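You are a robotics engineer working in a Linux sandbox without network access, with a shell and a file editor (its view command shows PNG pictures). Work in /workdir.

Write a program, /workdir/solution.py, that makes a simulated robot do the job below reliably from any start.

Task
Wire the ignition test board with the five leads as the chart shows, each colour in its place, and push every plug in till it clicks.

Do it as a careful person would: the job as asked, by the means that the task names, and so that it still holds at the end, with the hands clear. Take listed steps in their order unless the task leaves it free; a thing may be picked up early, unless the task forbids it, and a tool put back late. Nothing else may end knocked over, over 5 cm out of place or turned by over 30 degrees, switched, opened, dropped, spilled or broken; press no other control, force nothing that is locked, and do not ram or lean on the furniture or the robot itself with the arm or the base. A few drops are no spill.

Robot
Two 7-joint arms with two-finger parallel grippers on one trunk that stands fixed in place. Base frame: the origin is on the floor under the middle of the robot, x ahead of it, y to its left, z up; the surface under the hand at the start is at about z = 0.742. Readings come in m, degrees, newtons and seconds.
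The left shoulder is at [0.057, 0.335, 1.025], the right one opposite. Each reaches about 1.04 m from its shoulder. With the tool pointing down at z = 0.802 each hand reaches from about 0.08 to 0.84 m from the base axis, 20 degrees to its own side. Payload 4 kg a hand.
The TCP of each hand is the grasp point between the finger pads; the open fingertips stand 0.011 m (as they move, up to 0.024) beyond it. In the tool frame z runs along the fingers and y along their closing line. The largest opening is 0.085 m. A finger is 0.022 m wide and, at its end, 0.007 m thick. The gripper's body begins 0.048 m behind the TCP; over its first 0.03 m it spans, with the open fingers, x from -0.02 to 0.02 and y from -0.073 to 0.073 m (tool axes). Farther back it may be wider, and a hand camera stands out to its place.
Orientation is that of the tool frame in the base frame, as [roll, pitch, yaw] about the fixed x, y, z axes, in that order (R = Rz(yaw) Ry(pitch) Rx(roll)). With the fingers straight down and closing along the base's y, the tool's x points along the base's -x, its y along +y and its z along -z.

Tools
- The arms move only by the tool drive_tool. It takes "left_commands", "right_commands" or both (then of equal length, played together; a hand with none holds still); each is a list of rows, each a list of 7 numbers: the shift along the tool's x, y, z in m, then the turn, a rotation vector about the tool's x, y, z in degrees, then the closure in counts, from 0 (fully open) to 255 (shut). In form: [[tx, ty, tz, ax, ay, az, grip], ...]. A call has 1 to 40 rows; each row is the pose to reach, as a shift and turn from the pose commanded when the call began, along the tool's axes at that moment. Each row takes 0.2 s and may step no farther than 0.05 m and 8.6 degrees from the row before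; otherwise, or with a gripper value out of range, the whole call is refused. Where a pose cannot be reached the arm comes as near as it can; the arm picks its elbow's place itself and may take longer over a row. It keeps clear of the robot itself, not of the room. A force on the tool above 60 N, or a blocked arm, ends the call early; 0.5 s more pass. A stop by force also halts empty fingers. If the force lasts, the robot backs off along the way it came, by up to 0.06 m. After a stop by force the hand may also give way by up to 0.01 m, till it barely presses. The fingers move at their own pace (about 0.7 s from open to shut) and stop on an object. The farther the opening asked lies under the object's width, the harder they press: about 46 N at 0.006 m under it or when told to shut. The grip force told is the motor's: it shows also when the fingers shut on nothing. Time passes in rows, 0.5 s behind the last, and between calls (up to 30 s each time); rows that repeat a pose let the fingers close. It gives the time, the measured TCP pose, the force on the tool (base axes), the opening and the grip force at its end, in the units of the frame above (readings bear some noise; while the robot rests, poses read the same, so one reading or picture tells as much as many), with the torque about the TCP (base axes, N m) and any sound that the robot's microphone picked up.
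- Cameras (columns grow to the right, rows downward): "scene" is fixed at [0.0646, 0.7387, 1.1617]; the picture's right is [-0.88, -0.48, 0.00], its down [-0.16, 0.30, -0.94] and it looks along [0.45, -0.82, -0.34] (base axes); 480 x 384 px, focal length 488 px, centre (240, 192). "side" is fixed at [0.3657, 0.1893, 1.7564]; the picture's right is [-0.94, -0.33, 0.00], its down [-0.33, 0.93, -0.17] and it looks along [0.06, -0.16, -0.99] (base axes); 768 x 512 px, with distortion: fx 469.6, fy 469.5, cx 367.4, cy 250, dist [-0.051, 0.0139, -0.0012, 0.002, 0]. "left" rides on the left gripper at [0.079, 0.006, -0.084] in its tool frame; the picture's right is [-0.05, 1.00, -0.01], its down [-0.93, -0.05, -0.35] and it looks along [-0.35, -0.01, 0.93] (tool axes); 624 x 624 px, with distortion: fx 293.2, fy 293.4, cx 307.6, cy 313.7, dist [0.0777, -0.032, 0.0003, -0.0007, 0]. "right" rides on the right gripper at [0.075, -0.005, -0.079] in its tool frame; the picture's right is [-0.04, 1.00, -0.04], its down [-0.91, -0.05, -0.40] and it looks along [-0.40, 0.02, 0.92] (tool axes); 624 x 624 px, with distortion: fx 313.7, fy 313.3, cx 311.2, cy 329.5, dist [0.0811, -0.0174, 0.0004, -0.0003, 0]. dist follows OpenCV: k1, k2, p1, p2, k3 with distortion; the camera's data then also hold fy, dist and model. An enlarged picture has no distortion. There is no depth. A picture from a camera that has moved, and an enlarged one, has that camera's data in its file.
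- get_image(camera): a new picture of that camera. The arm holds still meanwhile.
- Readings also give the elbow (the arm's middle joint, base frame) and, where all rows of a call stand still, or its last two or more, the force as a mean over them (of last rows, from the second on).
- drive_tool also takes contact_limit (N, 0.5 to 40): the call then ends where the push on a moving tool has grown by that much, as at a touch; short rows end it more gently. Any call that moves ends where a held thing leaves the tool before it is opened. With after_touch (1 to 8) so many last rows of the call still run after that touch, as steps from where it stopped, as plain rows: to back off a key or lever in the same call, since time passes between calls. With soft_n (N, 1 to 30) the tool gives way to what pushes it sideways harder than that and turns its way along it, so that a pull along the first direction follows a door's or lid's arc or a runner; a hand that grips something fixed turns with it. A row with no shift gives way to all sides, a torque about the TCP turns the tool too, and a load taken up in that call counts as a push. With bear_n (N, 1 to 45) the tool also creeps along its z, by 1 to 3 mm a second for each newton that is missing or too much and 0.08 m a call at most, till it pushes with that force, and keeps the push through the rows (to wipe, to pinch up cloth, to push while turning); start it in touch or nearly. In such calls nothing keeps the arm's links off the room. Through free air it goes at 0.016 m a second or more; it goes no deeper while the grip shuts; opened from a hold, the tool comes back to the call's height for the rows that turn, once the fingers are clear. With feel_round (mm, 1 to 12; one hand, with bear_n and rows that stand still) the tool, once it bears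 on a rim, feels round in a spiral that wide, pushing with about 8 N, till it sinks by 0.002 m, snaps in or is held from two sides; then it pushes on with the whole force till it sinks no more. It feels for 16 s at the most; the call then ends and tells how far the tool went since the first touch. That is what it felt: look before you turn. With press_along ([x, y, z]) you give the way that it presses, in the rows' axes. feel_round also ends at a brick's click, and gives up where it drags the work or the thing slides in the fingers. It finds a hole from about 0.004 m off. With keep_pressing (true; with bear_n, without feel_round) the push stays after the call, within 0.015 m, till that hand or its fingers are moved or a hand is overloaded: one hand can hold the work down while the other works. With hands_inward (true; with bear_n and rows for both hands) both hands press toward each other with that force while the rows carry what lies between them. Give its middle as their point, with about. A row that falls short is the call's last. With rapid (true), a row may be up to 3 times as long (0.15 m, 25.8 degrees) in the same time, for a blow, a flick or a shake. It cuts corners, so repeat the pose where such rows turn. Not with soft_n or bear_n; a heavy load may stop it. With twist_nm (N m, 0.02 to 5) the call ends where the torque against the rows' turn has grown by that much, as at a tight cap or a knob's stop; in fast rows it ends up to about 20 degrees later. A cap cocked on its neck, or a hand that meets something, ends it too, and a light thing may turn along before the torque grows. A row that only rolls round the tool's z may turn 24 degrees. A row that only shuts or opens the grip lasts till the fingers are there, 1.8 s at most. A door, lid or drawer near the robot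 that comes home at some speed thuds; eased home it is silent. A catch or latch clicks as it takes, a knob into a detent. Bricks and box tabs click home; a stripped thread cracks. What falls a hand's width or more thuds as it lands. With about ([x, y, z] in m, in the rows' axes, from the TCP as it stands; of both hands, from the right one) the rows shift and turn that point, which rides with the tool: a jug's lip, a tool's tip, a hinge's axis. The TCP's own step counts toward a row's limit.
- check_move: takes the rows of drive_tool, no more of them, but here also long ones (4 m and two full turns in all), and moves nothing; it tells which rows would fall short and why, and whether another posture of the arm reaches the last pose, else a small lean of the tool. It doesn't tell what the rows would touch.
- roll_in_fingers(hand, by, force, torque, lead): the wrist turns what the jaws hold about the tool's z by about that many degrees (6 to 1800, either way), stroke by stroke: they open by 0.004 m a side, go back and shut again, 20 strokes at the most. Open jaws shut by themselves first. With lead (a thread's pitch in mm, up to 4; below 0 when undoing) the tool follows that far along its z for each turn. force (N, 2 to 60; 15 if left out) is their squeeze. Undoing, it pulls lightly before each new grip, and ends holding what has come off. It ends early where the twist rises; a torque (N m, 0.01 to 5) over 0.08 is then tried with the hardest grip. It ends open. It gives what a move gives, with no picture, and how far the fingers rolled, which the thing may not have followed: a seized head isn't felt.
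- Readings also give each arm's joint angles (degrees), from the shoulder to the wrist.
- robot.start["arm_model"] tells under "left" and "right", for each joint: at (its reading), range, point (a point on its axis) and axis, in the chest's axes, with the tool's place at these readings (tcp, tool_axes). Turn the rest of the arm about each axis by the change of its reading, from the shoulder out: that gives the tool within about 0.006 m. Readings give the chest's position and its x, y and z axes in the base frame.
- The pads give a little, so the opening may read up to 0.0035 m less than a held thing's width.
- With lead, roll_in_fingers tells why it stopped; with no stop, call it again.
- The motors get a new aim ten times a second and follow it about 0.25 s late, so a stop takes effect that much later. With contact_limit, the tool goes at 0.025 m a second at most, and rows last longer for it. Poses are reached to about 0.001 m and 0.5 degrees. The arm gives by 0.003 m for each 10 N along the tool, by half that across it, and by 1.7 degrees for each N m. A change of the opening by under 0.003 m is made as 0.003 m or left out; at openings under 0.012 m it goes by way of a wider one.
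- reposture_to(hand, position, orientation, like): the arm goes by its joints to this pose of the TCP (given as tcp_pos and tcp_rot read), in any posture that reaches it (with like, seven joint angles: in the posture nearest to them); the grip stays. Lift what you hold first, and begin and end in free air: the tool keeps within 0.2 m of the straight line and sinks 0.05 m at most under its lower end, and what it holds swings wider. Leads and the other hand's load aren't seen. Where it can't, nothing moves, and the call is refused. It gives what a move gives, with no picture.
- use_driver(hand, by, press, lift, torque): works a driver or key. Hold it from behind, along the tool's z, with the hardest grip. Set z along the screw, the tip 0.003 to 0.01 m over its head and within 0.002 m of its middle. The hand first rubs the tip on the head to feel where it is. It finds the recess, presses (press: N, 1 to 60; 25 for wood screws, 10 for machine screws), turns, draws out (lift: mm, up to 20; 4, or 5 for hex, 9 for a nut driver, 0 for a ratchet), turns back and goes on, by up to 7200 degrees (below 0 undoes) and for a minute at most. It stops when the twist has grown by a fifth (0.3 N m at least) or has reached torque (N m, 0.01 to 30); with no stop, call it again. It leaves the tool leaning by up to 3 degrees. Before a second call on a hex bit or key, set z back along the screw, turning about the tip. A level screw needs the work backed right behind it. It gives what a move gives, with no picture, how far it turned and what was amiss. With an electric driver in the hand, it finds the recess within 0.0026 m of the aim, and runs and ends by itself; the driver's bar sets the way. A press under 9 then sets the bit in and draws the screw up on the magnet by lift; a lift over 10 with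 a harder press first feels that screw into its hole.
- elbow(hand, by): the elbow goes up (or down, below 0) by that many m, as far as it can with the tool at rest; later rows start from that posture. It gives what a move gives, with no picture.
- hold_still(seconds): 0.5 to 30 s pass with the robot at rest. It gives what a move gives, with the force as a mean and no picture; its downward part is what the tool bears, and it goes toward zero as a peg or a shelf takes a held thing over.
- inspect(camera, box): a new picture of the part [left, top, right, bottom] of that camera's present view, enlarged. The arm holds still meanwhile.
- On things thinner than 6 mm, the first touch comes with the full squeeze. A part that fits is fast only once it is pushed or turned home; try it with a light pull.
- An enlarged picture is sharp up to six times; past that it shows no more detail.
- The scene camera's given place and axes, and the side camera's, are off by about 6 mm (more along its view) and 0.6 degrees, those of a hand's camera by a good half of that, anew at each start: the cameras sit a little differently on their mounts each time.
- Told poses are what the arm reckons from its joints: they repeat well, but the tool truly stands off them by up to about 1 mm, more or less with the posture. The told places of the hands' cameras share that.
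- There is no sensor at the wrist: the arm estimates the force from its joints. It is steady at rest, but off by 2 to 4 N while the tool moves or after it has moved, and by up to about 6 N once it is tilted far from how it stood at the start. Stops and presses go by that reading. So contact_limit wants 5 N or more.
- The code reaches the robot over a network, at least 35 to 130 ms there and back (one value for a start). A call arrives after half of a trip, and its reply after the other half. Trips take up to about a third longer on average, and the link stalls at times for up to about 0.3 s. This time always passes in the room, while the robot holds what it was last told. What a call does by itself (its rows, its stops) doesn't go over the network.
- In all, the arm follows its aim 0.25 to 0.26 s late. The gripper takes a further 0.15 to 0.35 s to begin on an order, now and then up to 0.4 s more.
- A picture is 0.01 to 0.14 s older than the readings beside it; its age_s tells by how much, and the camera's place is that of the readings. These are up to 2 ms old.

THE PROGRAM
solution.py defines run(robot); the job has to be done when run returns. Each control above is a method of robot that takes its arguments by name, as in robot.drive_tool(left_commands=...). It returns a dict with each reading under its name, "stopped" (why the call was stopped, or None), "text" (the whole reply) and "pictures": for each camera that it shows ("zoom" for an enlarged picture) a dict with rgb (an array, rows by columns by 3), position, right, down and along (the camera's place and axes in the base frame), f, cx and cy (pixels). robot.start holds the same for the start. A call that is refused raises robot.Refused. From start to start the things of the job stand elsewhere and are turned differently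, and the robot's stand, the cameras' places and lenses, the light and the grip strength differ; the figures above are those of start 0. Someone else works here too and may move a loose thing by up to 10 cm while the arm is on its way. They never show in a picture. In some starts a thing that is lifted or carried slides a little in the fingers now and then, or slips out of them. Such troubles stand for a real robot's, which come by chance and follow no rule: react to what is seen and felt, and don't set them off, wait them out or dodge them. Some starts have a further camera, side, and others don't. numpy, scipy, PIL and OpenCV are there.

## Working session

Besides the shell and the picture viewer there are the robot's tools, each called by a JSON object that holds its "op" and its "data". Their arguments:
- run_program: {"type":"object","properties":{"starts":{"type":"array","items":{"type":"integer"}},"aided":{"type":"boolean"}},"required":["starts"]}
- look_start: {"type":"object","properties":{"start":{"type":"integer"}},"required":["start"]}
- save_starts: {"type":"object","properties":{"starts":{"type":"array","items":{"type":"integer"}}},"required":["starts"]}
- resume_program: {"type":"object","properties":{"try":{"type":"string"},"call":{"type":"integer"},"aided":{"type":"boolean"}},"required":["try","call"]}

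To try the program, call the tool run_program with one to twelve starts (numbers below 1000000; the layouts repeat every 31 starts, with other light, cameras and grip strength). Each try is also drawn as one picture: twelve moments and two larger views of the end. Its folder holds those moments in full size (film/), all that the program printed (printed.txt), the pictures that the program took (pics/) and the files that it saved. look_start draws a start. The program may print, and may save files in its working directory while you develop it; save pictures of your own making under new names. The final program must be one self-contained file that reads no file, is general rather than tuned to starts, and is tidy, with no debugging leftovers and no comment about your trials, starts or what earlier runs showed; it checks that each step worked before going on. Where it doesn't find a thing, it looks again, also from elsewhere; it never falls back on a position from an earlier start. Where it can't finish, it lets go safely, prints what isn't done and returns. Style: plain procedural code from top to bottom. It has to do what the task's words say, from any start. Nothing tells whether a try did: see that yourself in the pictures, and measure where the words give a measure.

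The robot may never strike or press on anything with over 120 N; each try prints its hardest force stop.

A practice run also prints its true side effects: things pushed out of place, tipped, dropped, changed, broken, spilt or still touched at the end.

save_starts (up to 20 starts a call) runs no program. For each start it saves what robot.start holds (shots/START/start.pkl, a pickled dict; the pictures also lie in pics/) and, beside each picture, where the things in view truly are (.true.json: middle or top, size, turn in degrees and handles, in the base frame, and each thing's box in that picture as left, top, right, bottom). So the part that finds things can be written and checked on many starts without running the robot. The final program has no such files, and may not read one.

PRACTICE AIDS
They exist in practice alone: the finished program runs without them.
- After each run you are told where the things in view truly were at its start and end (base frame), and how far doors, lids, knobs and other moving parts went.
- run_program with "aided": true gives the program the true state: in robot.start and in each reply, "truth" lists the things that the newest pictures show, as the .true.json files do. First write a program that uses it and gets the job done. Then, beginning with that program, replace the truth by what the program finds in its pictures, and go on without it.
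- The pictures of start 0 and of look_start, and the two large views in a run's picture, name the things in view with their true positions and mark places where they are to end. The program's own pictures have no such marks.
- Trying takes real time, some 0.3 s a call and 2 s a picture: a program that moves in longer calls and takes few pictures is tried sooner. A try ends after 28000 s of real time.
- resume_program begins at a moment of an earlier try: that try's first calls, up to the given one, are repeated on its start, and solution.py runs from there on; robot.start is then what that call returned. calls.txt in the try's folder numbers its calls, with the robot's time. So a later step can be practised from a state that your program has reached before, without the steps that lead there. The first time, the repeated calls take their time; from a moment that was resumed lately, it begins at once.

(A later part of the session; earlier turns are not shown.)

```bash
cd /workdir && wc -l src/* && cat src/60_insert.py
```

```text
   43 src/00_head.py
  178 src/10_motion.py
  139 src/20_camera.py
  193 src/30_board.py
  336 src/40_leads.py
  329 src/50_grip.py
  267 src/60_insert.py
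  180 src/90_main.py
 1665 total


# ---------------------------------------------------------------- plugging in

def pin_pose(job, held, socket, offset):
    """The hand's pose with the plug square to the board and its pin's end offset from a socket."""
    board = job["board"]
    axes = tool_axes(board[3], lean_of(held))
    return socket_points(board)[socket] + frame(board[3]) @ offset - axes @ held["pin"], axes


def sits_well(job, held):
    """Whether the plug can go home as it is held, before the fingers meet the board."""
    corner = np.array([-PAD_HALF, 0, FINGERTIP])
    free = (held["pin"] - corner) @ held["axes"][:, 0] - PIN_LENGTH * job["board"][4]
    return 2 < lean_of(held) < 33 and free > 0 and held["middle"][2] < FINGERTIP + 0.002


def locate_socket(job, hand, held, socket):
    """Bring the pin before a socket, placing the board by what this hand sees. Gives the last picture."""
    camera_side = job["camera"][hand]["mount"][0][1] + job["correction"][hand][0]
    board = np.r_[job["board"][:2], job["table"], job["board"][3:]]
    sightings = []
    for offset, radius in (([-0.04, 0.02, 0.11], 0.11), ([-0.035, 0.38 * camera_side, 0.01], 0.04),
                           ([-0.012, 0.3 * camera_side, 0], 0.038)):
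        caution = {} if sightings or radius > 0.1 else {"contact_limit": 6}
        move(job, hand, [pin_pose(job, held, socket, offset)], 0.015, **caution)
        tcp, axes = pose_of(job, hand)
        middle = socket_points(board)[socket] if radius > 0.1 else tcp + axes @ (held["middle"] + held["pin"]) / 2
        view = look_at(job, hand, middle, radius)
        sightings += [seen for seen in match_holes(view, job["board"], 0.004 if sightings else 0.008)
                      if seen[2] not in job["seated"]]
        if sightings:
            job["board"] = fit_board(board, sightings, np.array([0.005, 0.005, 0.0008, 0.5, 0]))
        elif radius < 0.1:
            return None
    log('socket', [int(k) for _, _, k in sightings], (job['board'] - board) * [1000, 1000, 1000, 1, 0], np.abs(hole_errors(job['board'], sightings)).max())  #DEV
    return view if any(seen[2] == socket for seen in sightings) else None


def holding_poses(job, hand, socket):
    """Poses in which this hand's shut fingers stand on the bare top of the case, beside a socket."""
    board = job["board"]
    case, *parts = BOARD_BOXES * board[4]
    for apart in (0.115, 0.135, 0.16, 0.20):
        left = SOCKETS[socket] * board[4] + apart * SIDES[hand]
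        into = min([0.06] + [low[0] for low, high in parts if low[1] - 0.03 < left < high[1] + 0.03]) - 0.017
        spot = from_board(board, [into, left, case[1, 2]])
        inward = max(30, SIDES[hand] * (board[3] - yaw_of(spot - job["shoulder"][hand])))
        for tilt in (14, 22, 30, 38, 46):
            axes = tool_axes(board[3] - inward * SIDES[hand], tilt)
            point = spot - FINGERTIP * axes[:, 2] + PAD_HALF * np.sin(np.radians(tilt)) * UP
            if stretch(job, hand, (point + 0.03 * UP, axes)) < WRIST_REACH - 0.02:
                if case[0, 1] + 0.01 < left < case[1, 1] - 0.01:
                    yield point, axes
                break


def hold_board(job, hand, socket):
    """Hold the board down with this hand. Gives the pose in which it touched, or None."""
    job["grip"][hand] = 255
    for point, axes in holding_poses(job, hand, socket):
        if travel(job, hand, (point + 0.012 * UP, axes)):
            if drive(job, hand, [(point - 0.008 * UP, axes)], 0.002, contact_limit=6):
                return None
            touch = pose_of(job, hand)[0], axes
            press_board(job, hand, touch, 12)
            return touch
    return None


def press_board(job, hand, touch, pull):
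    """From its touch on, the hand presses down and draws the board toward the robot with that force."""
    wanted = 37 * UP + pull * heading(job["board"][3])
    for _ in range(4):
        lack = wanted - force_of(job, hand)
        if np.linalg.norm(lack) < 4 or np.linalg.norm(pose_of(job, hand)[0] - touch[0]) > 0.007:
            break
        lead = job["aim"][hand][0] - lack / ARM_STIFFNESS - touch[0]
        lead *= min(0.038 / np.linalg.norm(lead), 1)
        if not drive(job, hand, [(touch[0] + lead, touch[1])], 0.004):
            break
    log('holding', force_of(job, hand) @ frame(job['board'][3]), (job['aim'][hand][0] - touch[0]) @ frame(job['board'][3]) * 1000, (pose_of(job, hand)[0] - touch[0]) @ frame(job['board'][3]) * 1000)  #DEV


def pin_depth(job, hand, pin, socket):
    tcp, axes = pose_of(job, hand)
    return (tcp + axes @ pin - socket_points(job["board"])[socket]) @ heading(job["board"][3])


def clicked(job):
    return "snap" in job["heard"] or "click" in job["heard"]


def ease_off(job, hand, force):
    """Lessen the push on the plug to about this force."""
    inward = heading(job["board"][3])
    point, axes = job["aim"][hand]
    excess = (point - pose_of(job, hand)[0]) @ inward - force / ARM_STIFFNESS
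    if excess > 0.001:
        drive(job, hand, [(point - excess * inward, axes)], 0.004)


def feel_for_hole(job, hand, pin):
    """Feel round on the socket's rim till the pin sinks in, then set the plug square again."""
    ease_off(job, hand, 4)
    square = job["aim"][hand][1]
    drive(job, hand, [job["aim"][hand]] * 6, bear_n=9, feel_round=4,
          press_along=(heading(job["board"][3]) @ square).tolist())
    tcp, axes = job["aim"][hand] = pose_of(job, hand)
    drive(job, hand, [(tcp + (axes - square) @ pin, square)])


def push(job, hand, pin, socket, idle):
    """Push on stroke by stroke, rocking a tight plug a little, till it clicks or goes no farther."""
    inward, across, _ = frame(job["board"][3]).T
    for _ in range(16):
        force, depth, home = (idle - force_of(job, hand)) @ inward, pin_depth(job, hand, pin, socket), clicked(job)
        log('push %.1f' % (depth * 1000), np.round((force_of(job, hand) - idle) @ frame(job['board'][3]), 1))  #DEV
        if force > (18 if home else 46 if depth > PAST_RIM else 24) or depth > PIN_LENGTH + 0.003:
            return
        point, axes = job["aim"][hand]
        stroke = []
        for pitch in (0, 1.5, 3, 1.5, 0, -1.5, 0.25) if force > 19 else (0.25,):
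            turned = Rotation.from_rotvec(-pitch * across, degrees=True).as_matrix() @ axes
            stroke.append((point + (axes - turned) @ pin + 0.0027 * inward + 0.0003 * UP, turned))
        if not drive(job, hand, stroke, 0.0015) or home:
            return


def push_home(job, hand, pin, socket):
    """Push the pin into the socket before it, the other hand holding the board. True if it clicked."""
    helper, inward = OTHER[hand], heading(job["board"][3])
    job["heard"] = ""
    touch = hold_board(job, helper, socket)
    outside = pin_depth(job, hand, pin, socket) < 0
    if outside:
        trim(job, hand, socket_points(job["board"])[socket] - 0.003 * inward, pin, 0.0005)
    idle = force_of(job, hand)
    point, axes = job["aim"][hand]
    drive(job, hand, [(point + 0.011 * inward, axes)], 0.0015, contact_limit=10)
    log('entered', pin_depth(job, hand, pin, socket), force_of(job, hand) - idle)  #DEV
    for least in (0.0025, PAST_RIM):
        if outside and pin_depth(job, hand, pin, socket) < least:
            feel_for_hole(job, hand, pin)
            log('felt', pin_depth(job, hand, pin, socket))  #DEV
        if touch:
            press_board(job, helper, touch, 25)
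        push(job, hand, pin, socket, idle)
        if clicked(job) or pin_depth(job, hand, pin, socket) > PAST_RIM:
            break
    if touch:
        ease_off(job, hand, 7)
        drive(job, helper, [touch, (touch[0] + 0.01 * UP, touch[1])], 0.006)
    ease_off(job, hand, 1)
    rest(job, helper)
    job["board_in_doubt"] |= pin_depth(job, hand, pin, socket) > PIN_LENGTH + 0.003
    return clicked(job)


def plug_in(job, hand, held, socket, other_end):
    """Take the held plug to a socket and push it in, or else lay it down. The hand ends empty."""
    standoff = [-0.085, 0, 0.035]
    arrived = carry(job, hand, pin_pose(job, held, socket, standoff), other_end)
    for _ in range(3):
        seen = arrived and held_plug(job, hand, held)
        if not seen or not sits_well(job, seen):
            break
        held = seen
        view = locate_socket(job, hand, held, socket)
        if view is None:
            job["board_in_doubt"] = True
            break
        seen = fit_held(job, label_colours(job, view), held, with_pin=False)
        tcp, axes = view["tool"]
        slid = np.linalg.norm(np.diff(project(view, tcp + [held["pin"], seen["pin"]] @ axes.T), axis=0))
        log('slid', slid / pixels_per_metre(view, tcp + axes @ held["pin"]), seen['support'], lean_of(seen))  #DEV
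        if holds_body(job, hand) and slid < 0.0012 * pixels_per_metre(view, tcp + axes @ held["pin"]):
            move(job, hand, [pin_pose(job, held, socket, [-0.003, 0, 0])])
            home = push_home(job, hand, held["pin"], socket)
            look_at(job, hand, socket_points(job["board"])[socket], 0.03)  #DEV
            point, axes = job["aim"][hand]
            way_out = [(point - 0.025 * heading(job["board"][3]), axes)]
            if (home or pin_depth(job, hand, held["pin"], socket) > PAST_RIM
                    or not drive(job, hand, way_out, 0.003, contact_limit=8)):
                let_go(job, hand)
                job["seated"][socket] = held["colour"]
                if home:
                    job["home"].add(socket)
                return
        arrived = move(job, hand, [pin_pose(job, held, socket, standoff)], 0.015)
    if job["reading"][hand + "_width"] > 0.001:
        lay_down(job, hand, pin_pose(job, held, socket, standoff)[0], [hand], other_end,
                 tilt=float(np.clip(lean_of(held), -10, 25)))
    else:
        let_go(job, hand)


def press_in(job, socket, middle):
    """Push again on a plug that stands out of its socket, holding its body or, in turn, its tail."""
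    board, hand = job["board"], pusher_for(job, socket)
    inward = heading(board[3])
    job["presses"][socket] += 1
    back = 0.004 if job["presses"][socket] % 2 else BODY_HALF * board[4] + PAD_HALF + 0.002
    rest(job, OTHER[hand])
    for tilt in (5, 14, 24):
        grip = {"tip": middle - back * inward - 0.007 * UP, "axes": tool_axes(board[3], tilt), "opening": 0.022}
        if hover(job, hand, grip):
            if (close_on(job, hand, grip) or 0) > 0.003:
                tcp, axes = pose_of(job, hand)
                pin = (middle + (BODY_HALF + PIN_LENGTH) * board[4] * inward - tcp) @ axes
                if push_home(job, hand, pin, socket):
                    job["home"].add(socket)
            let_go(job, hand)
            return


def seated_plug(job, hand, socket):
    """The middle of the plug in a socket as this hand's camera sees it, or None."""
    board = job["board"]
    inward = heading(board[3])
    middle = socket_points(board)[socket] - BODY_HALF * board[4] * inward
    view = label_colours(job, look_at(job, hand, middle, 0.04))

    def doubts(pose):
        return np.r_[(pose[:3] - middle) @ frame(board[3]) / [0.01, 0.003, 0.0003],
                     (pose[3:] - [board[3], 0, 0]) / [2, 1, 20]]

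    guesses = [{"colour": job["seated"][socket], "pose": np.r_[middle + depth * inward, board[3], 0, 0]}
               for depth in (0, -0.006, 0.006)]
    best = max((fit_plug(job, [view], guess, doubts, with_pin=False) for guess in guesses),
               key=lambda fit: fit["support"])
    log('seat', socket, (best['pose'][:3] - middle) @ frame(board[3]) * 1000, best['pose'][3:], best['support'])  #DEV
    return best["pose"][:3] if best["support"] > 0.3 else None


def check_seats(job):
    """Look at each plug in the board, and press on those that stand out of the row."""
    board = job["board"]
    middles = {}
    for hand, side in SIDES.items():
        rest(job, OTHER[hand])
        job["grip"][hand] = 0
        pose = from_board(board, [-0.06, 0.02 + 0.135 * side, 0.18]), tool_axes(board[3], 8)
        travel(job, hand, within_reach(job, hand, pose))
        for socket in job["seated"]:
            if (SOCKETS[socket] - 0.02) * side > 0:
                middles[socket] = seated_plug(job, hand, socket)
    gaps = {socket: -to_board(board, middle)[0] - BODY_HALF * board[4]
            for socket, middle in middles.items() if middle is not None}
    job["seated"] = {socket: job["seated"][socket] for socket in gaps}

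    def misses(line):
        return np.r_[[gaps[socket] - np.polyval(line, SOCKETS[socket]) for socket in job["home"] & set(gaps)],
                     line / [20, 4]] / 0.001

    row = least_squares(misses, [0, 0], loss="soft_l1").x
    job["home"] = {socket for socket, gap in gaps.items()
                   if gap - np.polyval(row, SOCKETS[socket]) < (0.0035 if socket in job["home"] else 0.002)
                   and (socket in job["home"] or job["presses"][socket])}
    for socket in unlatched(job):
        press_in(job, socket, middles[socket])


def unlatched(job):
    """The sockets whose plugs are in, but still want pressing."""
    return [socket for socket in job["seated"] if socket not in job["home"] and job["presses"][socket] < 4]
```

```bash
cd /workdir && cat src/00_head.py src/10_motion.py src/90_main.py
```

```text
"""Wire the ignition test board as its chart shows.

The hand cameras find the row of sockets, are calibrated on it and read the chart. Each plug
is then measured from several sides, gripped across its body, lined up with its socket and
pushed in, step by step, till it clicks. Plugs that can't be gripped are first drawn clear.
"""
import cv2
import numpy as np
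from scipy import ndimage
from scipy.optimize import least_squares
from scipy.spatial import cKDTree
from scipy.spatial.transform import Rotation

SIDES = {"left": 1.0, "right": -1.0}
OTHER = {"left": "right", "right": "left"}
UP = np.array([0.0, 0.0, 1.0])
HUES = {"red": 2.0, "orange": 25.0, "yellow": 49.0, "green": 124.0, "blue": 221.0}
COLOURS = list(HUES)

# Shapes in metres at nominal size; the true size follows from the sockets' spacing.
SOCKETS = np.array([260, 190, 120, 80, 40, 0, -40, -95, -135, -190, -230]) / 1000
SOCKET_HEIGHT = 0.030
BODY_HALF, BODY_RADIUS, BODY_ROUND = 0.013, 0.006, 0.002
PIN_LENGTH, PIN_RADIUS = 0.015, 0.0018
PAST_RIM = 0.0045
TAIL_LENGTH, TAIL_RADII = 0.010, (0.0042, 0.003)
CORD_RADIUS = 0.0018
ROUGH_TABLE_Z = 0.742
# The case, the five parts on it and the chart, in the board's frame: (from, to).
BOARD_BOXES = np.array([[[0, -265, -900], [120, 316, 66]], [[46, -264, -900], [112, -156, 160]],
                        [[60, -135, -900], [100, -95, 100]], [[42, -3, -900], [107, 83, 93]],
                        [[68, 163, -900], [92, 217, 93]], [[41, 240, -900], [100, 283, 118]],
                        [[170, -250, -900], [400, 350, 320]]]) / 1000

# The robot.
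FINGERTIP, PAD_HALF, PAD_THICK = 0.024, 0.011, 0.007
WRIST_TO_TCP, WRIST_REACH = 0.31, 0.722
ARM_STIFFNESS = 1800
PAD_EDGES = np.array([[[11, 44.22, -25], [11, 44.22, 3]], [[11, 49.26, -25], [11, 49.26, 3]],
                      [[11, 42.65, -25], [11, 42.65, 3]], [[-11, 42.65, -25], [-11, 42.65, 3]],
                      [[11, 45, -26.6], [11, 48.5, -26.6]], [[10, 42.65, -26.6], [-10, 42.65, -26.6]],
                      [[3, 42.65, 10.86], [-3, 42.65, 10.86]]]) / 1000
POSTURE = [-35, 30, -55, 100, -145, -60, -40]


# ---------------------------------------------------------------- moving

def heading(yaw, pitch=0.0):
    yaw, pitch = np.radians(yaw), np.radians(pitch)
    return np.array([np.cos(yaw) * np.cos(pitch), np.sin(yaw) * np.cos(pitch), np.sin(pitch)])


def wrap(angle):
    return (angle + 180.0) % 360.0 - 180.0


def yaw_of(direction):
    return np.degrees(np.arctan2(direction[1], direction[0]))


def frame(yaw, pitch=0.0, roll=0.0):
    """Axes with x along the heading (pitch raises it), y to its left and z up."""
    return Rotation.from_euler("ZYX", [yaw, -pitch, roll], degrees=True).as_matrix()


def tool_axes(yaw, tilt):
    """Fingers down and closing across the heading; the hand leans back by tilt."""
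    return frame(yaw, tilt) @ np.diag([-1.0, 1.0, -1.0])


def turn_between(first, second):
    return Rotation.from_matrix(first.T @ second).as_rotvec(degrees=True)


def pose_of(job, hand):
    reading = job["reading"]
    axes = Rotation.from_euler("xyz", reading[hand + "_tcp_rot"], degrees=True).as_matrix()
    return np.array(reading[hand + "_tcp_pos"], float), axes


def force_of(job, hand):
    return np.array(job["reading"][hand + "_contact_force"], float)


def row_to(origin, pose, grip):
    shift = origin[1].T @ (pose[0] - origin[0])
    return [*shift.tolist(), *turn_between(origin[1], pose[1]).tolist(), grip]


def drive(job, hand, poses, step=0.04, **options):
    """Go through the poses on straight lines. False if the arm was stopped."""
    path = [job["aim"][hand]]
    for point, axes in poses:
        begin, begin_axes = path[-1]
        turn = turn_between(begin_axes, axes)
        count = int(np.ceil(max(np.linalg.norm(point - begin) / step, np.linalg.norm(turn) / 8, 1)))
        for part in np.arange(1, count + 1) / count:
            turned = Rotation.from_rotvec(turn * part, degrees=True).as_matrix()
            path.append((begin + (point - begin) * part, begin_axes @ turned))
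    for first in range(1, len(path), 40):
        piece = path[first:first + 40]
        rows = [row_to(job["aim"][hand], pose, job["grip"][hand]) for pose in piece]
        job["reading"] = job["robot"].drive_tool(**{hand + "_commands": rows}, **options)
        job["heard"] += str(job["reading"].get("heard", ""))
        if job["reading"]["stopped"]:
            job["aim"][hand] = pose_of(job, hand)
            return False
        job["aim"][hand] = piece[-1]
    return True


def is_at(job, hand, pose):
    point, axes = pose_of(job, hand)
    return (np.linalg.norm(point - pose[0]) < 0.004
            and np.linalg.norm(turn_between(axes, pose[1])) < 1.5)


def move(job, hand, poses, step=0.04, **options):
    """A drive through free air. False if the hand didn't arrive."""
    for way in (poses, poses[-1:]):
        if not drive(job, hand, way, step, **options):
            return False
        if is_at(job, hand, poses[-1]):
            return True
        job["aim"][hand] = pose_of(job, hand)
    return False


def trim(job, hand, point, offset, within):
    """Correct the hand's place till the tool's point at offset stands at point."""
    for _ in range(3):
        tcp, axes = pose_of(job, hand)
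        error = point - tcp - axes @ offset
        if np.linalg.norm(error) < within:
            return
        drive(job, hand, [(job["aim"][hand][0] + 0.8 * error, job["aim"][hand][1])])


def closure(opening):
    return int(np.clip(np.interp(opening, [0, 0.0215, 0.0353, 0.085], [255, 190, 150, 0]), 0, 255))


def set_opening(job, hand, opening):
    job["grip"][hand] = closure(opening)
    drive(job, hand, [job["aim"][hand]] * 2)
    return job["reading"][hand + "_width"]


def stretch(job, hand, pose):
    """How far the wrist is from the shoulder."""
    return np.linalg.norm(pose[0] - WRIST_TO_TCP * pose[1][:, 2] - job["shoulder"][hand])


def can_follow(job, hand, poses):
    rows = [row_to(job["aim"][hand], pose, job["grip"][hand]) for pose in poses]
    try:
        return "fall short" not in job["robot"].check_move(**{hand + "_commands": rows})["text"]
    except job["robot"].Refused:
        return False


def rest_pose(hand):
    return np.array([0.44, 0.42 * SIDES[hand], ROUGH_TABLE_Z + 0.28]), tool_axes(0, 0)


def reset_posture(job, hand):
    """Take the posture with the wrist turned over, which lets the hand turn far both ways."""
    for x, y, z in ((0.44, 0.36, 0.30), (0.38, 0.30, 0.34), (0.48, 0.25, 0.34)):
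        try:
            job["reading"] = job["robot"].reposture_to(
                hand=hand, position=[x, y * SIDES[hand], ROUGH_TABLE_Z + z],
                orientation=[180, 0, 180], like=POSTURE)
        except job["robot"].Refused:
            continue
        job["aim"][hand] = pose_of(job, hand)
        return True
    return False


def is_cramped(job, hand):
    joints = job["reading"][hand + "_joint angles"]
    return joints[1] < 3 or not -140 < joints[2] < 30 or joints[5] > 0


def within_reach(job, hand, pose):
    """The pose, drawn toward the shoulder as far as the arm's length asks."""
    point, axes = pose
    while stretch(job, hand, (point, axes)) > WRIST_REACH - 0.005:
        point = point - 0.002 * heading(yaw_of(point - job["shoulder"][hand]))
    return point, axes


def raised(job, hand, pose, height):
    return within_reach(job, hand, (np.maximum(pose[0], [-9, -9, height]), pose[1]))


def travel(job, hand, pose):
    """Bring the empty hand to a pose, over all that stands on the table."""
    clear = ROUGH_TABLE_Z + 0.215
    if stretch(job, hand, pose) > WRIST_REACH:
        return False
    for again in (True, False):
        way = [raised(job, hand, job["aim"][hand], clear), raised(job, hand, pose, clear), pose]
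        yaws = [yaw_of(-axes[:, 0]) for _, axes in way[:2]]
        if abs(yaws[0] - yaws[1]) > 120:
            way.insert(1, ((way[0][0] + way[1][0]) / 2, tool_axes(np.mean(yaws), 0)))
        if not is_cramped(job, hand) and can_follow(job, hand, way) and move(job, hand, way):
            return True
        if again:
            move(job, hand, [raised(job, hand, job["aim"][hand], clear + 0.05)])
            reset_posture(job, hand)
    log('travel failed', hand, pose[0])  #DEV
    return False


def rest(job, hand):
    if not is_at(job, hand, rest_pose(hand)):
        travel(job, hand, rest_pose(hand))
        if job["reading"][hand + "_joint angles"][2] < -95:
            reset_posture(job, hand)
            move(job, hand, [rest_pose(hand)])


# ---------------------------------------------------------------- the job

def begin(robot):
    start = robot.start
    job = {"robot": robot, "reading": start, "heard": "", "aim": {}, "camera": {}, "shoulder": {},
           "grip": {hand: 0 for hand in SIDES}, "correction": {hand: np.zeros(6) for hand in SIDES},
           "tip_offset": {hand: 0.0 for hand in SIDES}, "wood": np.array([120.0, 100.0, 70.0]),
           "seated": {}, "home": set(), "presses": [0] * len(SOCKETS), "setbacks": [], "board_in_doubt": False}
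    for hand in SIDES:
        tcp, axes = job["aim"][hand] = pose_of(job, hand)
        view = job["camera"][hand] = look(job, hand)
        view["mount"] = (view["told"][0] - tcp) @ axes, view["told"][1] @ axes
        job["shoulder"][hand] = np.add(start["chest position"], start["arm_model"][hand]["point"][1])
    _DBG['job'] = job  #DEV
    return job


def prepare(job):
    """Calibrate the cameras, find the board and read its chart. Gives what went wrong, if anything."""
    for hand in SIDES:
        reset_posture(job, hand)
    for hand in SIDES:
        for yaw in (30, -30, 0):
            if calibrate(job, hand):
                break
            travel(job, hand, (rest_pose(hand)[0], tool_axes(yaw, -15)))
    if not find_board(job):
        return "the board's sockets were not found"
    job["chart"] = read_chart(job)
    if job["chart"] is None:
        return "the chart could not be read"
    overview(job)
    for hand in SIDES:
        feel_table(job, hand)
    return None


def free_sockets(job, colour):
    return [socket for socket in job["chart"][COLOURS[colour]] if socket not in job["seated"]]


def note_setback(job, plug, kind):
    log('setback', kind)  #DEV
    job["setbacks"].append((plug["colour"], plug["pose"][:2], kind))


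def setbacks(job, plug, kind):
    """How often this has gone wrong with a plug where it now lies."""
    return sum(colour == plug["colour"] and what == kind and np.linalg.norm(place - plug["pose"][:2]) < 0.009
               for colour, place, what in job["setbacks"])


def loose_plugs(job, colour):
    plugs = [plug for plug in job["scene"]["plugs"] if plug["colour"] == colour
             and not is_seated(job, plug) and setbacks(job, plug, "unseen") < 2]
    plugs.sort(key=lambda plug: 0.4 * setbacks(job, plug, "unseen") - plug["score"])
    return plugs[:len(free_sockets(job, colour))]


def lead_ends(job, colour):
    """The plugs of a lead that are known, loose or seated."""
    board = job["board"]
    middles = socket_points(board) - BODY_HALF * board[4] * heading(board[3])
    return loose_plugs(job, colour) + [{"colour": colour, "pose": np.r_[middles[socket], board[3], 0, 0]}
                                       for socket, seated in job["seated"].items() if seated == colour]


def best_move(job, colour):
    """The easiest way to take a plug of this lead to one of its sockets: (cost, plug, socket, hand)."""
    moves = []
    for plug in loose_plugs(job, colour):
        for socket in free_sockets(job, colour):
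            for hand in SIDES:
                grip = plan_grip(job, hand, plug, job["scene"]["beads"], socket, 0)
                cost = 0 if grip else 9
                grip = grip or plan_grip(job, hand, plug, job["scene"]["beads"], None, 0)
                cost += min(grip["cost"], 4 + grip["cost"] / 30) if grip else 9
                cost += 4 * setbacks(job, plug, "blocked") + 2 * setbacks(job, plug, "missed")
                cost += 12 * np.linalg.norm(plug["pose"][:3] - socket_points(job["board"])[socket])
                cost += 3 * np.linalg.norm(plug["pose"][:3] - job["shoulder"][hand])
                cost += 3 * stretch(job, hand, insertion_pose(job, socket, 9)) - 4 * SOCKETS[socket] * SIDES[hand]
                moves.append((cost, plug, socket, hand))
    return min(moves, key=lambda move: move[0], default=(40, None, None, None))


def burial(job, colour):
    """How badly this lead, once plugged in, would lie over the loose plugs of the others."""
    board = job["board"]
    ends = SOCKETS[job["chart"][COLOURS[colour]]] * board[4]
    cost = 0
    for other in set(range(len(COLOURS))) - {colour}:
        for plug in loose_plugs(job, other):
            into, left, _ = to_board(board, plug["pose"][:3])
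            if into > -0.2 and ends.min() - 0.02 < left < ends.max() + 0.02:
                cost += 1.5 + 8 * abs(ends.mean() - SOCKETS[job["chart"][COLOURS[other]]].mean() * board[4])
    return cost


def work_on(job, colour):
    """One go at a lead: seat a plug of it, or make one easier to grip."""
    _, plug, socket, hand = best_move(job, colour)
    others = [end for end in lead_ends(job, colour) if end is not plug]
    other_end = others[0]["pose"][:3] if others else None
    if plug is None:
        if others:
            draw_clear(job, others[0], [], other_end, from_far_end=True)
        return
    log('TAKE', COLOURS[colour], to_board(job['board'], plug['pose'][:3]), plug['pose'][3], socket, hand)  #DEV
    seen = measure_plug(job, hand, plug)
    log('truth', [(t['centre'], t['yaw'] + 90, t['tilt']) for t in truth() if t['name'] == COLOURS[colour] + ' plug'])  #DEV
    if seen is None:
        note_setback(job, plug, "unseen")
        return
    pin = from_plug(seen["pose"], [BODY_HALF + PIN_LENGTH / 2, 0, 0])
    for own in free_sockets(job, colour):
        if np.linalg.norm(pin - socket_points(job["board"])[own]) < 0.012:
            job["seated"][own] = colour
            return
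    pusher = pusher_for(job, socket)
    for target in (socket, None):
        grip = plan_grip(job, hand, seen, job["scene"]["beads"], target)
        log('grip', target, grip and {a: round(float(b), 4) for a, b in grip.items() if a not in ('axes', 'tip')})  #DEV
        if grip and grip["blocked"] < 3 + 8 * max(setbacks(job, plug, "blocked") - 1, 0) \
                and setbacks(job, plug, "missed") % 3 < 2:
            held = pick_up(job, hand, seen, grip)
            if held is None:
                note_setback(job, plug, "missed")
            elif target is None:
                lay_down(job, hand, seen["pose"][:3], {hand, pusher}, other_end,
                         tilt=float(np.clip(lean_of(held), -10, 25)))
            else:
                plug_in(job, hand, held, socket, other_end)
            return
    note_setback(job, plug, "missed" if setbacks(job, plug, "missed") % 3 == 2 else "blocked")
    if best_move(job, colour)[1] is plug or setbacks(job, plug, "blocked") != 1:
        draw_clear(job, seen, [pusher], other_end)


def wire(job):
    """Work on the leads, one after the other, till all plugs are seen to be home."""
    goes = np.zeros(len(COLOURS))
    shifts = [(0, 0), (0, 0), (-0.04, 0.07), (0.04, -0.07)]
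    fruitless = most = 0
    for _ in range(60):
        if job["board_in_doubt"]:
            find_board(job)
        if unlatched(job) or len(job["seated"]) == 2 * len(COLOURS):
            check_seats(job)
        if unlatched(job):
            continue
        unfinished = [colour for colour in range(len(COLOURS)) if free_sockets(job, colour)]
        if not unfinished or fruitless > 15:
            return
        overview(job, shifts[fruitless % len(shifts)])
        log('scene', ' '.join('%s%.2f' % (COLOURS[p['colour']][0], p['score']) for p in job['scene']['plugs'] if not is_seated(job, p)))  #DEV
        colour = min(unfinished, key=lambda colour: best_move(job, colour)[0] / 2 + burial(job, colour)
                     + 20 * len(free_sockets(job, colour)) + goes[colour] ** 2)
        work_on(job, colour)
        job["board"][2] = job["table"]
        fruitless, goes[colour] = (0, 0) if len(job["seated"]) > most else (fruitless + 1, goes[colour] + 1)
        most = max(len(job["seated"]), most)


def run(robot):
    job = begin(robot)
    trouble = prepare(job)
    if trouble is None:
        wire(job)
    for hand in sorted(SIDES, key=lambda hand: job["aim"][hand][0][2]):
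        job["grip"][hand] = 0
        rest(job, hand)
    if trouble:
        print(f"Not done: no lead is plugged in, because {trouble}.")
        return
    for colour, sockets in job["chart"].items():
        for socket in set(sockets) - job["home"]:
            print(f"Not done: the {colour} lead is not home in socket {socket + 1} from the left.")
    print(f"{len(job['home'])} of {2 * len(COLOURS)} plugs are home.")
```

```bash
cd /workdir && cat src/50_grip.py
```

```text
# ---------------------------------------------------------------- gripping

def hand_points():
    """Points on the hand's outside in the tool frame, the fingers a little open."""
    boxes = [((-0.011, 0.011), 0.028, (-0.02, 0.024)), ((-0.018, 0.018), 0.048, (-0.04, -0.02)),
             ((-0.020, 0.020), 0.068, (-0.09, -0.055)), ((-0.039, 0.039), 0.04, (-0.25, -0.10)),
             ((-0.056, -0.03), 0.018, (-0.125, -0.083)), ((0.06, 0.105), 0.028, (-0.12, -0.075)),
             ((0.04, 0.088), 0.048, (-0.17, -0.143))]
    return np.array([[x, y, z] for xs, half, zs in boxes for x in np.linspace(*xs, 3)
                     for y in np.linspace(-half, half, 5) for z in np.linspace(*zs, 4)])


HAND_POINTS = hand_points()


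def board_clearance(job, pose):
    points = to_board(job["board"], pose[0] + HAND_POINTS @ pose[1].T)[:, None]
    boxes = BOARD_BOXES * job["board"][4]
    return np.maximum(boxes[:, 0] - points, points - boxes[:, 1]).max(2).min()


def can_turn_to(job, hand, point, yaw):
    inward = -SIDES[hand] * yaw_of(point - job["shoulder"][hand])
    return -172 < SIDES[hand] * yaw < 140 - 0.7 * inward


def clash(beads, tip, axes, opening, margin):
    """How much lead lies in the way of fingers that come down to tip and close."""
    x, y, z = ((beads[:, :3] - tip) @ axes).T
    radius = beads[:, 3]
    outer = opening / 2 + np.where(z - radius < -0.006, 2 * PAD_THICK, PAD_THICK)
    depth = np.min([PAD_HALF + margin - np.abs(x), outer + margin - np.abs(y), 0.0003 - z], axis=0) + radius
    beside = np.abs(y) > opening / 2 + PAD_THICK
    return (np.clip(depth / 0.0015, 0, 1) * np.where(beside & (radius < 0.003), 0.05, 1)).sum()


def beads_around(job, plug, beads):
    """The beads near a plug that are neither it nor the beginning of its cord."""
    size = job["board"][4]
    along, left, up = in_plug(plug["pose"] * [1, 1, 1, 1, 1, 0], beads[:, :3]).T
    behind = np.maximum(-along - (BODY_HALF + TAIL_LENGTH) * size, 0)
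    own = ((beads[:, 4] == plug["colour"]) & (along < BODY_HALF * size + 0.003) & (behind < 0.015)
           & (np.abs(left) < BODY_RADIUS * size + 0.0008) & (np.abs(up) < 0.025))
    return beads[~own & (np.hypot(along, left) < 0.06)]


def insertion_pose(job, socket, tilt):
    """About where the hand is when it has pushed a plug home."""
    axes = tool_axes(job["board"][3], tilt)
    return socket_points(job["board"])[socket] - 0.012 * heading(job["board"][3]) - FINGERTIP * axes[:, 2], axes


def can_push(job, hand, socket, tilt):
    """Whether this hand reaches a socket and leaves the other hand room to hold the board."""
    return (SOCKETS[socket] * SIDES[hand] > -0.125
            and stretch(job, hand, insertion_pose(job, socket, tilt)) < WRIST_REACH - 0.022)


def pusher_for(job, socket):
    return min(SIDES, key=lambda hand: stretch(job, hand, insertion_pose(job, socket, 9))
               - can_push(job, hand, socket, 24))


def plan_grip(job, hand, plug, beads, socket=None, margin=0.0012):
    """The best grip on a plug's body, fit for that socket if one is given."""
    table, size = job["board"][2], job["board"][4]
    middle, (yaw, pitch, roll) = plug["pose"][:3], plug["pose"][3:]
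    if not can_turn_to(job, hand, middle, yaw):
        return None
    beads = beads_around(job, plug, beads)
    width = 2 * size * (BODY_ROUND + (BODY_RADIUS - BODY_ROUND) * np.abs(heading(roll)).sum())
    best = None
    for lean, lean_cost in ((9, 0), (6, 0.4), (16, 0.6), (24, 1.5)):
        tilt = float(np.clip(lean + pitch, -20, 35))
        axes = tool_axes(yaw, tilt)
        if socket is not None and not (5 < tilt - pitch < 30 and can_push(job, hand, socket, tilt - pitch)):
            continue
        corner = PAD_HALF * abs(np.sin(np.radians(tilt)))
        for back, back_cost in ((0.003, 0), (0.007, 0.6), (0.011, 1.6)):
            centre = middle + (BODY_HALF * size - PAD_HALF - back) * heading(yaw, pitch)
            pose = centre - (FINGERTIP - 0.004) * axes[:, 2], axes
            if stretch(job, hand, pose) > WRIST_REACH - 0.012 or board_clearance(job, pose) < 0.002:
                continue
            deepest = min(centre[2] - table - corner - 0.0008, 0.006)
            for depth in {deepest, min(deepest, 0.003), min(deepest, centre[2] - table - corner - 0.0042 * size)}:
                if depth < -0.0003:
                    continue
                for gap, shift in ((0.006, 0), (0.004, 0), (0.002, 0), (0.004, 0.0022), (0.004, -0.0022)):
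                    tip = centre - depth * UP + shift * axes[:, 1]
                    blocked = clash(beads, tip, axes, width + 2 * gap, margin)
                    cost = (lean_cost + back_cost + 0.7 * blocked + 150 * (0.006 - gap + abs(shift))
                            + 500 * max(0.0028 - depth, 0) - 20 * depth - 30 * abs(shift))
                    if best is None or cost < best["cost"]:
                        best = {"cost": cost, "blocked": blocked, "tip": tip, "axes": axes, "shift": shift,
                                "opening": width + 2 * gap, "depth": depth, "tilt": tilt, "yaw": yaw}
    return best


def plan_cord_grip(job, hand, plug, beads, near=None, from_far_end=False):
    """The best grip on a plug's cord, close to the plug (or to the cord's far end)."""
    table = job["board"][2]
    cord, run = trace_cord(beads, plug)
    if from_far_end:
        cord, run = cord[::-1], 0.04 + run[-1] - run[::-1]
    best = None
    for ahead in run[(run > 0.027) & (run < min(0.19, run[-1] - 0.008))]:
        piece = cord[np.abs(run - ahead) < 0.012]
        middle = piece.mean(0)
        if near is not None and np.linalg.norm(middle[:2] - near[:2]) > 0.05:
            continue
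        others = beads[np.linalg.norm(beads[:, :2] - middle[:2], axis=1) < 0.04]
        apart = cKDTree(cord[np.abs(run - ahead) < 0.025, :2]).query(others[:, :2])[0]
        others = others[(others[:, 4] != plug["colour"]) | (apart > 0.0045)]
        for turn in (0, 180):
            yaw = wrap(yaw_of(piece[0] - piece[-1]) + turn)
            axes = tool_axes(yaw, 0)
            low = np.r_[middle[:2], max(piece[:, 2].min() - 0.006, table + 0.0002)]
            pose = low + FINGERTIP * UP, axes
            if (not can_turn_to(job, hand, low, yaw) or stretch(job, hand, pose) > WRIST_REACH - 0.012
                    or board_clearance(job, pose) < 0.004):
                continue
            for opening, shift in ((0.017, 0), (0.013, 0), (0.013, 0.003), (0.013, -0.003)):
                tip = low + shift * axes[:, 1]
                blocked = clash(others, tip, axes, opening, 0.001) + 9 * (shift != 0 and ahead < 0.037)
                cost = 0.7 * blocked + 25 * ahead + turn / 180 + 80 * (0.017 - opening + abs(shift))
                if best is None or cost < best["cost"]:
                    best = {"cost": cost, "blocked": blocked, "tip": tip, "axes": axes, "opening": opening,
                            "ahead": ahead, "turn": turn, "hand": hand}
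    return best


def feel_table(job, hand):
    """Touch a free spot of the table, to know the height of the fingertips."""
    spot = free_spot(job, from_board(job["board"], [-0.13, 0.12 * SIDES[hand], 0]), [hand])
    axes = tool_axes(job["board"][3], 0)
    job["grip"][hand] = closure(0.014)
    rest(job, OTHER[hand])
    if not travel(job, hand, (spot + (FINGERTIP + 0.008) * UP, axes)):
        return
    if not drive(job, hand, [(spot + (FINGERTIP - 0.006) * UP, axes)], 0.0007, contact_limit=5):
        offset = pose_of(job, hand)[0][2] - spot[2] - FINGERTIP
        log('touch', hand, spot, offset, force_of(job, hand))  #DEV
        if abs(offset) < 0.003:
            job["tip_offset"][hand] = offset
    move(job, hand, [(spot + (FINGERTIP + 0.05) * UP, axes)])


def free_spot(job, wish, hands, other_end=None):
    """A roomy point of the table before the board, near the wished one and in reach of the hands."""
    board = job["board"]
    grid = table_grid(board, (-0.28, -0.34), (-0.04, 0.40), 0.002)
    seen = np.array([labels_at(view, grid + 0.002 * UP) for view in job["scene"]["views"]])
    bare = (seen == TABLE).any(0) & ~(seen >= 0).any(0)
    room = ndimage.distance_transform_edt(np.pad(bare, 1))[21:-21, 21:-21] * 0.002
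    grid = grid[20:-20, 20:-20]
    cost = np.linalg.norm(grid - wish, axis=-1) - 8 * np.minimum(room, 0.03)
    for hand in hands:
        wrist = grid + (FINGERTIP + WRIST_TO_TCP + 0.05) * UP
        cost += 20 * np.maximum(np.linalg.norm(wrist - job["shoulder"][hand], axis=-1) - WRIST_REACH + 0.03, 0)
    if other_end is not None:
        cost += 10 * np.maximum(np.linalg.norm(grid - other_end, axis=-1) - 0.25, 0)
    return grid.reshape(-1, 3)[cost.argmin()]


def hover(job, hand, grip):
    """Bring the open fingers over a grip."""
    job["grip"][hand] = closure(grip["opening"])
    return travel(job, hand, (grip["tip"] - (FINGERTIP + 0.05) * grip["axes"][:, 2], grip["axes"]))


def close_on(job, hand, grip):
    """Come down along the fingers and shut them: the width held, or None if the way was barred."""
    axes = grip["axes"]
    point = grip["tip"] - FINGERTIP * axes[:, 2] + job["tip_offset"][hand] * UP
    if drive(job, hand, [(point - 0.014 * axes[:, 2], axes)], 0.005, contact_limit=7):
        trim(job, hand, point - 0.014 * axes[:, 2], np.zeros(3), 0.0008)
        aim = job["aim"][hand][0] + 0.014 * axes[:, 2]
        if drive(job, hand, [(aim, axes)], 0.002, contact_limit=6):
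            trim(job, hand, point, np.zeros(3), 0.0008)
    short = (point - pose_of(job, hand)[0]) @ axes[:, 2]
    log('down', (pose_of(job, hand)[0] - point) @ axes * 1000, force_of(job, hand))  #DEV
    return set_opening(job, hand, 0) if short < 0.0025 else None


def let_go(job, hand, opening=0.022):
    """Open the fingers a little and draw them back along their length."""
    set_opening(job, hand, max(opening, job["reading"][hand + "_width"] + 0.004))
    point, axes = job["aim"][hand]
    drive(job, hand, [within_reach(job, hand, (point - 0.06 * axes[:, 2], axes))], 0.015)


def holds_body(job, hand):
    return abs(job["reading"][hand + "_width"] - 2 * BODY_RADIUS * job["board"][4]) < 0.0016


def fit_held(job, view, held, slide=0.0, turn=0.0, with_pin=True):
    """Fit the plug in the fingers, beginning from where it was, slid and turned so much."""
    tcp, axes = view["tool"]
    middle = held["middle"] + [slide, 0, 0]
    turned = axes @ Rotation.from_euler("y", turn, degrees=True).as_matrix() @ held["axes"]
    yaw, down, roll = Rotation.from_matrix(turned).as_euler("ZYX", degrees=True)

    def doubts(pose):
        return np.r_[((pose[:3] - tcp) @ axes - middle) / [0.002, 0.001, 0.001],
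                     turn_between(turned, frame(*pose[3:])) / [0.3, 4, 0.3]]

    plug = {"colour": held["colour"], "pose": np.r_[tcp + axes @ middle, yaw, -down, roll]}
    plug = fit_plug(job, [view], plug, doubts, (0.003, 0.0015, 0.001, 0.0005), with_pin)
    pin = from_plug(plug["pose"], [(BODY_HALF + PIN_LENGTH) * job["board"][4], 0, 0])
    return {"colour": held["colour"], "middle": (plug["pose"][:3] - tcp) @ axes, "pin": (pin - tcp) @ axes,
            "axes": axes.T @ frame(*plug["pose"][3:]), "support": plug["support"]}


def held_plug(job, hand, held):
    """Measure how the plug sits in the fingers: its middle, pin's end and axes in the tool frame."""
    if not holds_body(job, hand):
        return None
    tcp, axes = pose_of(job, hand)
    view = label_colours(job, look_at(job, hand, tcp + axes @ held["middle"], 0.032))
    best = {"support": 0.0}
    for slide, turn in ((0, 0), (0.004, 0), (-0.004, 0), (0, 14), (0, -14), (0.008, 0), (0, 28), (0, -28)):
        best = max(fit_held(job, view, held, slide, turn), best, key=lambda fit: fit["support"])
        if best["support"] > 0.7:
            break
    log('held', best['middle'] * 1000, 'lean', lean_of(best), 'was', held['middle'] * 1000, lean_of(held), 'support', best['support'])  #DEV
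    return best if best["support"] > 0.5 else None


def lean_of(held):
    """The hand's tilt that makes the held plug level."""
    return np.degrees(np.arctan2(held["axes"][2, 0], -held["axes"][0, 0]))


def pick_up(job, hand, plug, grip):
    """Grip a plug's body and lift it: how it sits in the fingers, or None with the hand empty."""
    if not hover(job, hand, grip):
        return None
    view = label_colours(job, look_at(job, hand, plug["pose"][:3], 0.045))
    seen = fit_plug(job, [view], plug, lambda pose: (pose - plug["pose"]) / [0.001, 0.001, 0.0001, 2, 0.3, 0.3])
    shift = (seen["pose"][:3] - plug["pose"][:3]) @ grip["axes"]
    log('again', shift * 1000, seen['pose'][3] - plug['pose'][3], seen['support'])  #DEV
    if seen["support"] < 0.3 or np.linalg.norm(shift) > 0.004:
        return None
    width = close_on(job, hand, dict(grip, tip=grip["tip"] + shift[1] * grip["axes"][:, 1]))
    log('width', width)  #DEV
    if width is None or not holds_body(job, hand):
        let_go(job, hand, grip["opening"])
        return None
    tcp, axes = pose_of(job, hand)
    middle = (plug["pose"][:3] + job["tip_offset"][hand] * UP - tcp) @ axes * [1, 0, 1]
    held = {"colour": plug["colour"], "middle": middle, "axes": axes.T @ frame(grip["yaw"], plug["pose"][4])}
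    held["pin"] = middle + (BODY_HALF + PIN_LENGTH) * job["board"][4] * held["axes"][:, 0]

    # A pin that lies under a cord is first drawn straight back.
    along, left, up = in_plug(plug["pose"] * [1, 1, 1, 1, 1, 0], job["scene"]["beads"][:, :3]).T
    covered = ((along > 0.016) & (along < 0.032) & (np.abs(left) < 0.005) & (up > 0)).sum() > 2
    point = job["aim"][hand][0]
    if covered:
        point = point - 0.022 * heading(grip["yaw"])
        drive(job, hand, [(point, grip["axes"])], 0.003, contact_limit=8)
    drive(job, hand, [(point - 0.025 * grip["axes"][:, 2], grip["axes"])], 0.005, contact_limit=10)
    return held


def carry(job, hand, goal, other_end, slack=0.28, lowest=0.07):
    """Take a lead's end to a pose, high enough for its cord to clear the others. False if it pulls."""
    board = job["board"]
    begin, begin_axes = job["aim"][hand]
    yaws = [yaw_of(-axes[:, 0]) for axes in (begin_axes, goal[1])]
    tilts = [np.degrees(np.arcsin(-axes[2, 0])) for axes in (begin_axes, goal[1])]
    for top in (min(0.03 + 1.3 * np.linalg.norm((goal[0] - begin)[:2]), 0.22), 0):
        way = []
        for part in np.linspace(0, 1, 6):
            local = to_board(board, begin + part * (goal[0] - begin))
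            local[0] = min(local[0], -0.10)
            apart = 0.2 if other_end is None else np.linalg.norm((from_board(board, local) - other_end)[:2])
            local[2] = FINGERTIP + max(min(np.sqrt(max(slack ** 2 - apart ** 2, 0)), top), lowest)
            axes = tool_axes(np.interp(part, (0, 1), yaws), np.interp(part, (0, 1), tilts))
            way.append(within_reach(job, hand, (from_board(board, local), axes)))
        if can_follow(job, hand, way + [goal]):
            break
    return move(job, hand, way + [goal], 0.02, contact_limit=8)


def lay_down(job, hand, wish, hands, other_end, ahead=0.0, turn=0, tilt=0.0):
    """Lay a plug on a free spot, pointing to the board, and let go. It is held ahead of the fingers so far."""
    board = job["board"]
    spot = free_spot(job, wish, hands, other_end)

    def awkwardness(yaw):
        fingers = spot - ahead * heading(yaw)
        apart = 0 if other_end is None else np.linalg.norm(fingers - other_end)
        return (abs(yaw - board[3]) / 60 + 60 * max(-0.24 - to_board(board, fingers)[0], 0)
                + 60 * max(apart + ahead - 0.28, 0) + 9 * (not can_turn_to(job, hand, fingers, wrap(yaw + turn))))

    yaw = min(board[3] + np.arange(-75, 76, 15), key=awkwardness)
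    axes = tool_axes(wrap(yaw + turn), tilt)
    above = within_reach(job, hand, (spot - 0.4 * ahead * heading(yaw) + (FINGERTIP + 0.04 + ahead) * UP, axes))
    down = spot - ahead * heading(yaw) + (FINGERTIP + 0.006) * UP
    log('lay', to_board(board, spot), yaw)  #DEV
    if not carry(job, hand, above, other_end, 0.28 - ahead, 0.04 + ahead):
        point, axes = job["aim"][hand]
        into, left, _ = to_board(board, point)
        down = from_board(board, [np.clip(into, -0.28, -0.09), left, FINGERTIP + 0.008])
    drive(job, hand, [within_reach(job, hand, (down, axes))], 0.008, contact_limit=7)
    let_go(job, hand)


def draw_clear(job, plug, hands, other_end, from_far_end=False):
    """Lift a plug out by its cord and lay it where it can be gripped."""
    grips = [plan_cord_grip(job, hand, plug, job["scene"]["beads"], None, from_far_end) for hand in SIDES]
    grip = min(filter(None, grips), default=None,
               key=lambda grip: grip["cost"] + 4 * np.linalg.norm(grip["tip"] - job["shoulder"][grip["hand"]]))
    if grip is None:
        return
    hand = grip["hand"]
    close_look(job, hand, grip["tip"])
    grip = plan_cord_grip(job, hand, plug, job["scene"]["beads"], grip["tip"], from_far_end) or grip
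    log('cord grip', {a: b for a, b in grip.items() if a != 'axes'})  #DEV
    if not hover(job, hand, grip):
        return
    width = close_on(job, hand, grip)
    log('cord width', width)  #DEV
    if width is None or width > 0.0145:
        let_go(job, hand, grip["opening"])
        return
    lay_down(job, hand, grip["tip"], {hand, *hands}, other_end, grip["ahead"], grip["turn"])
```

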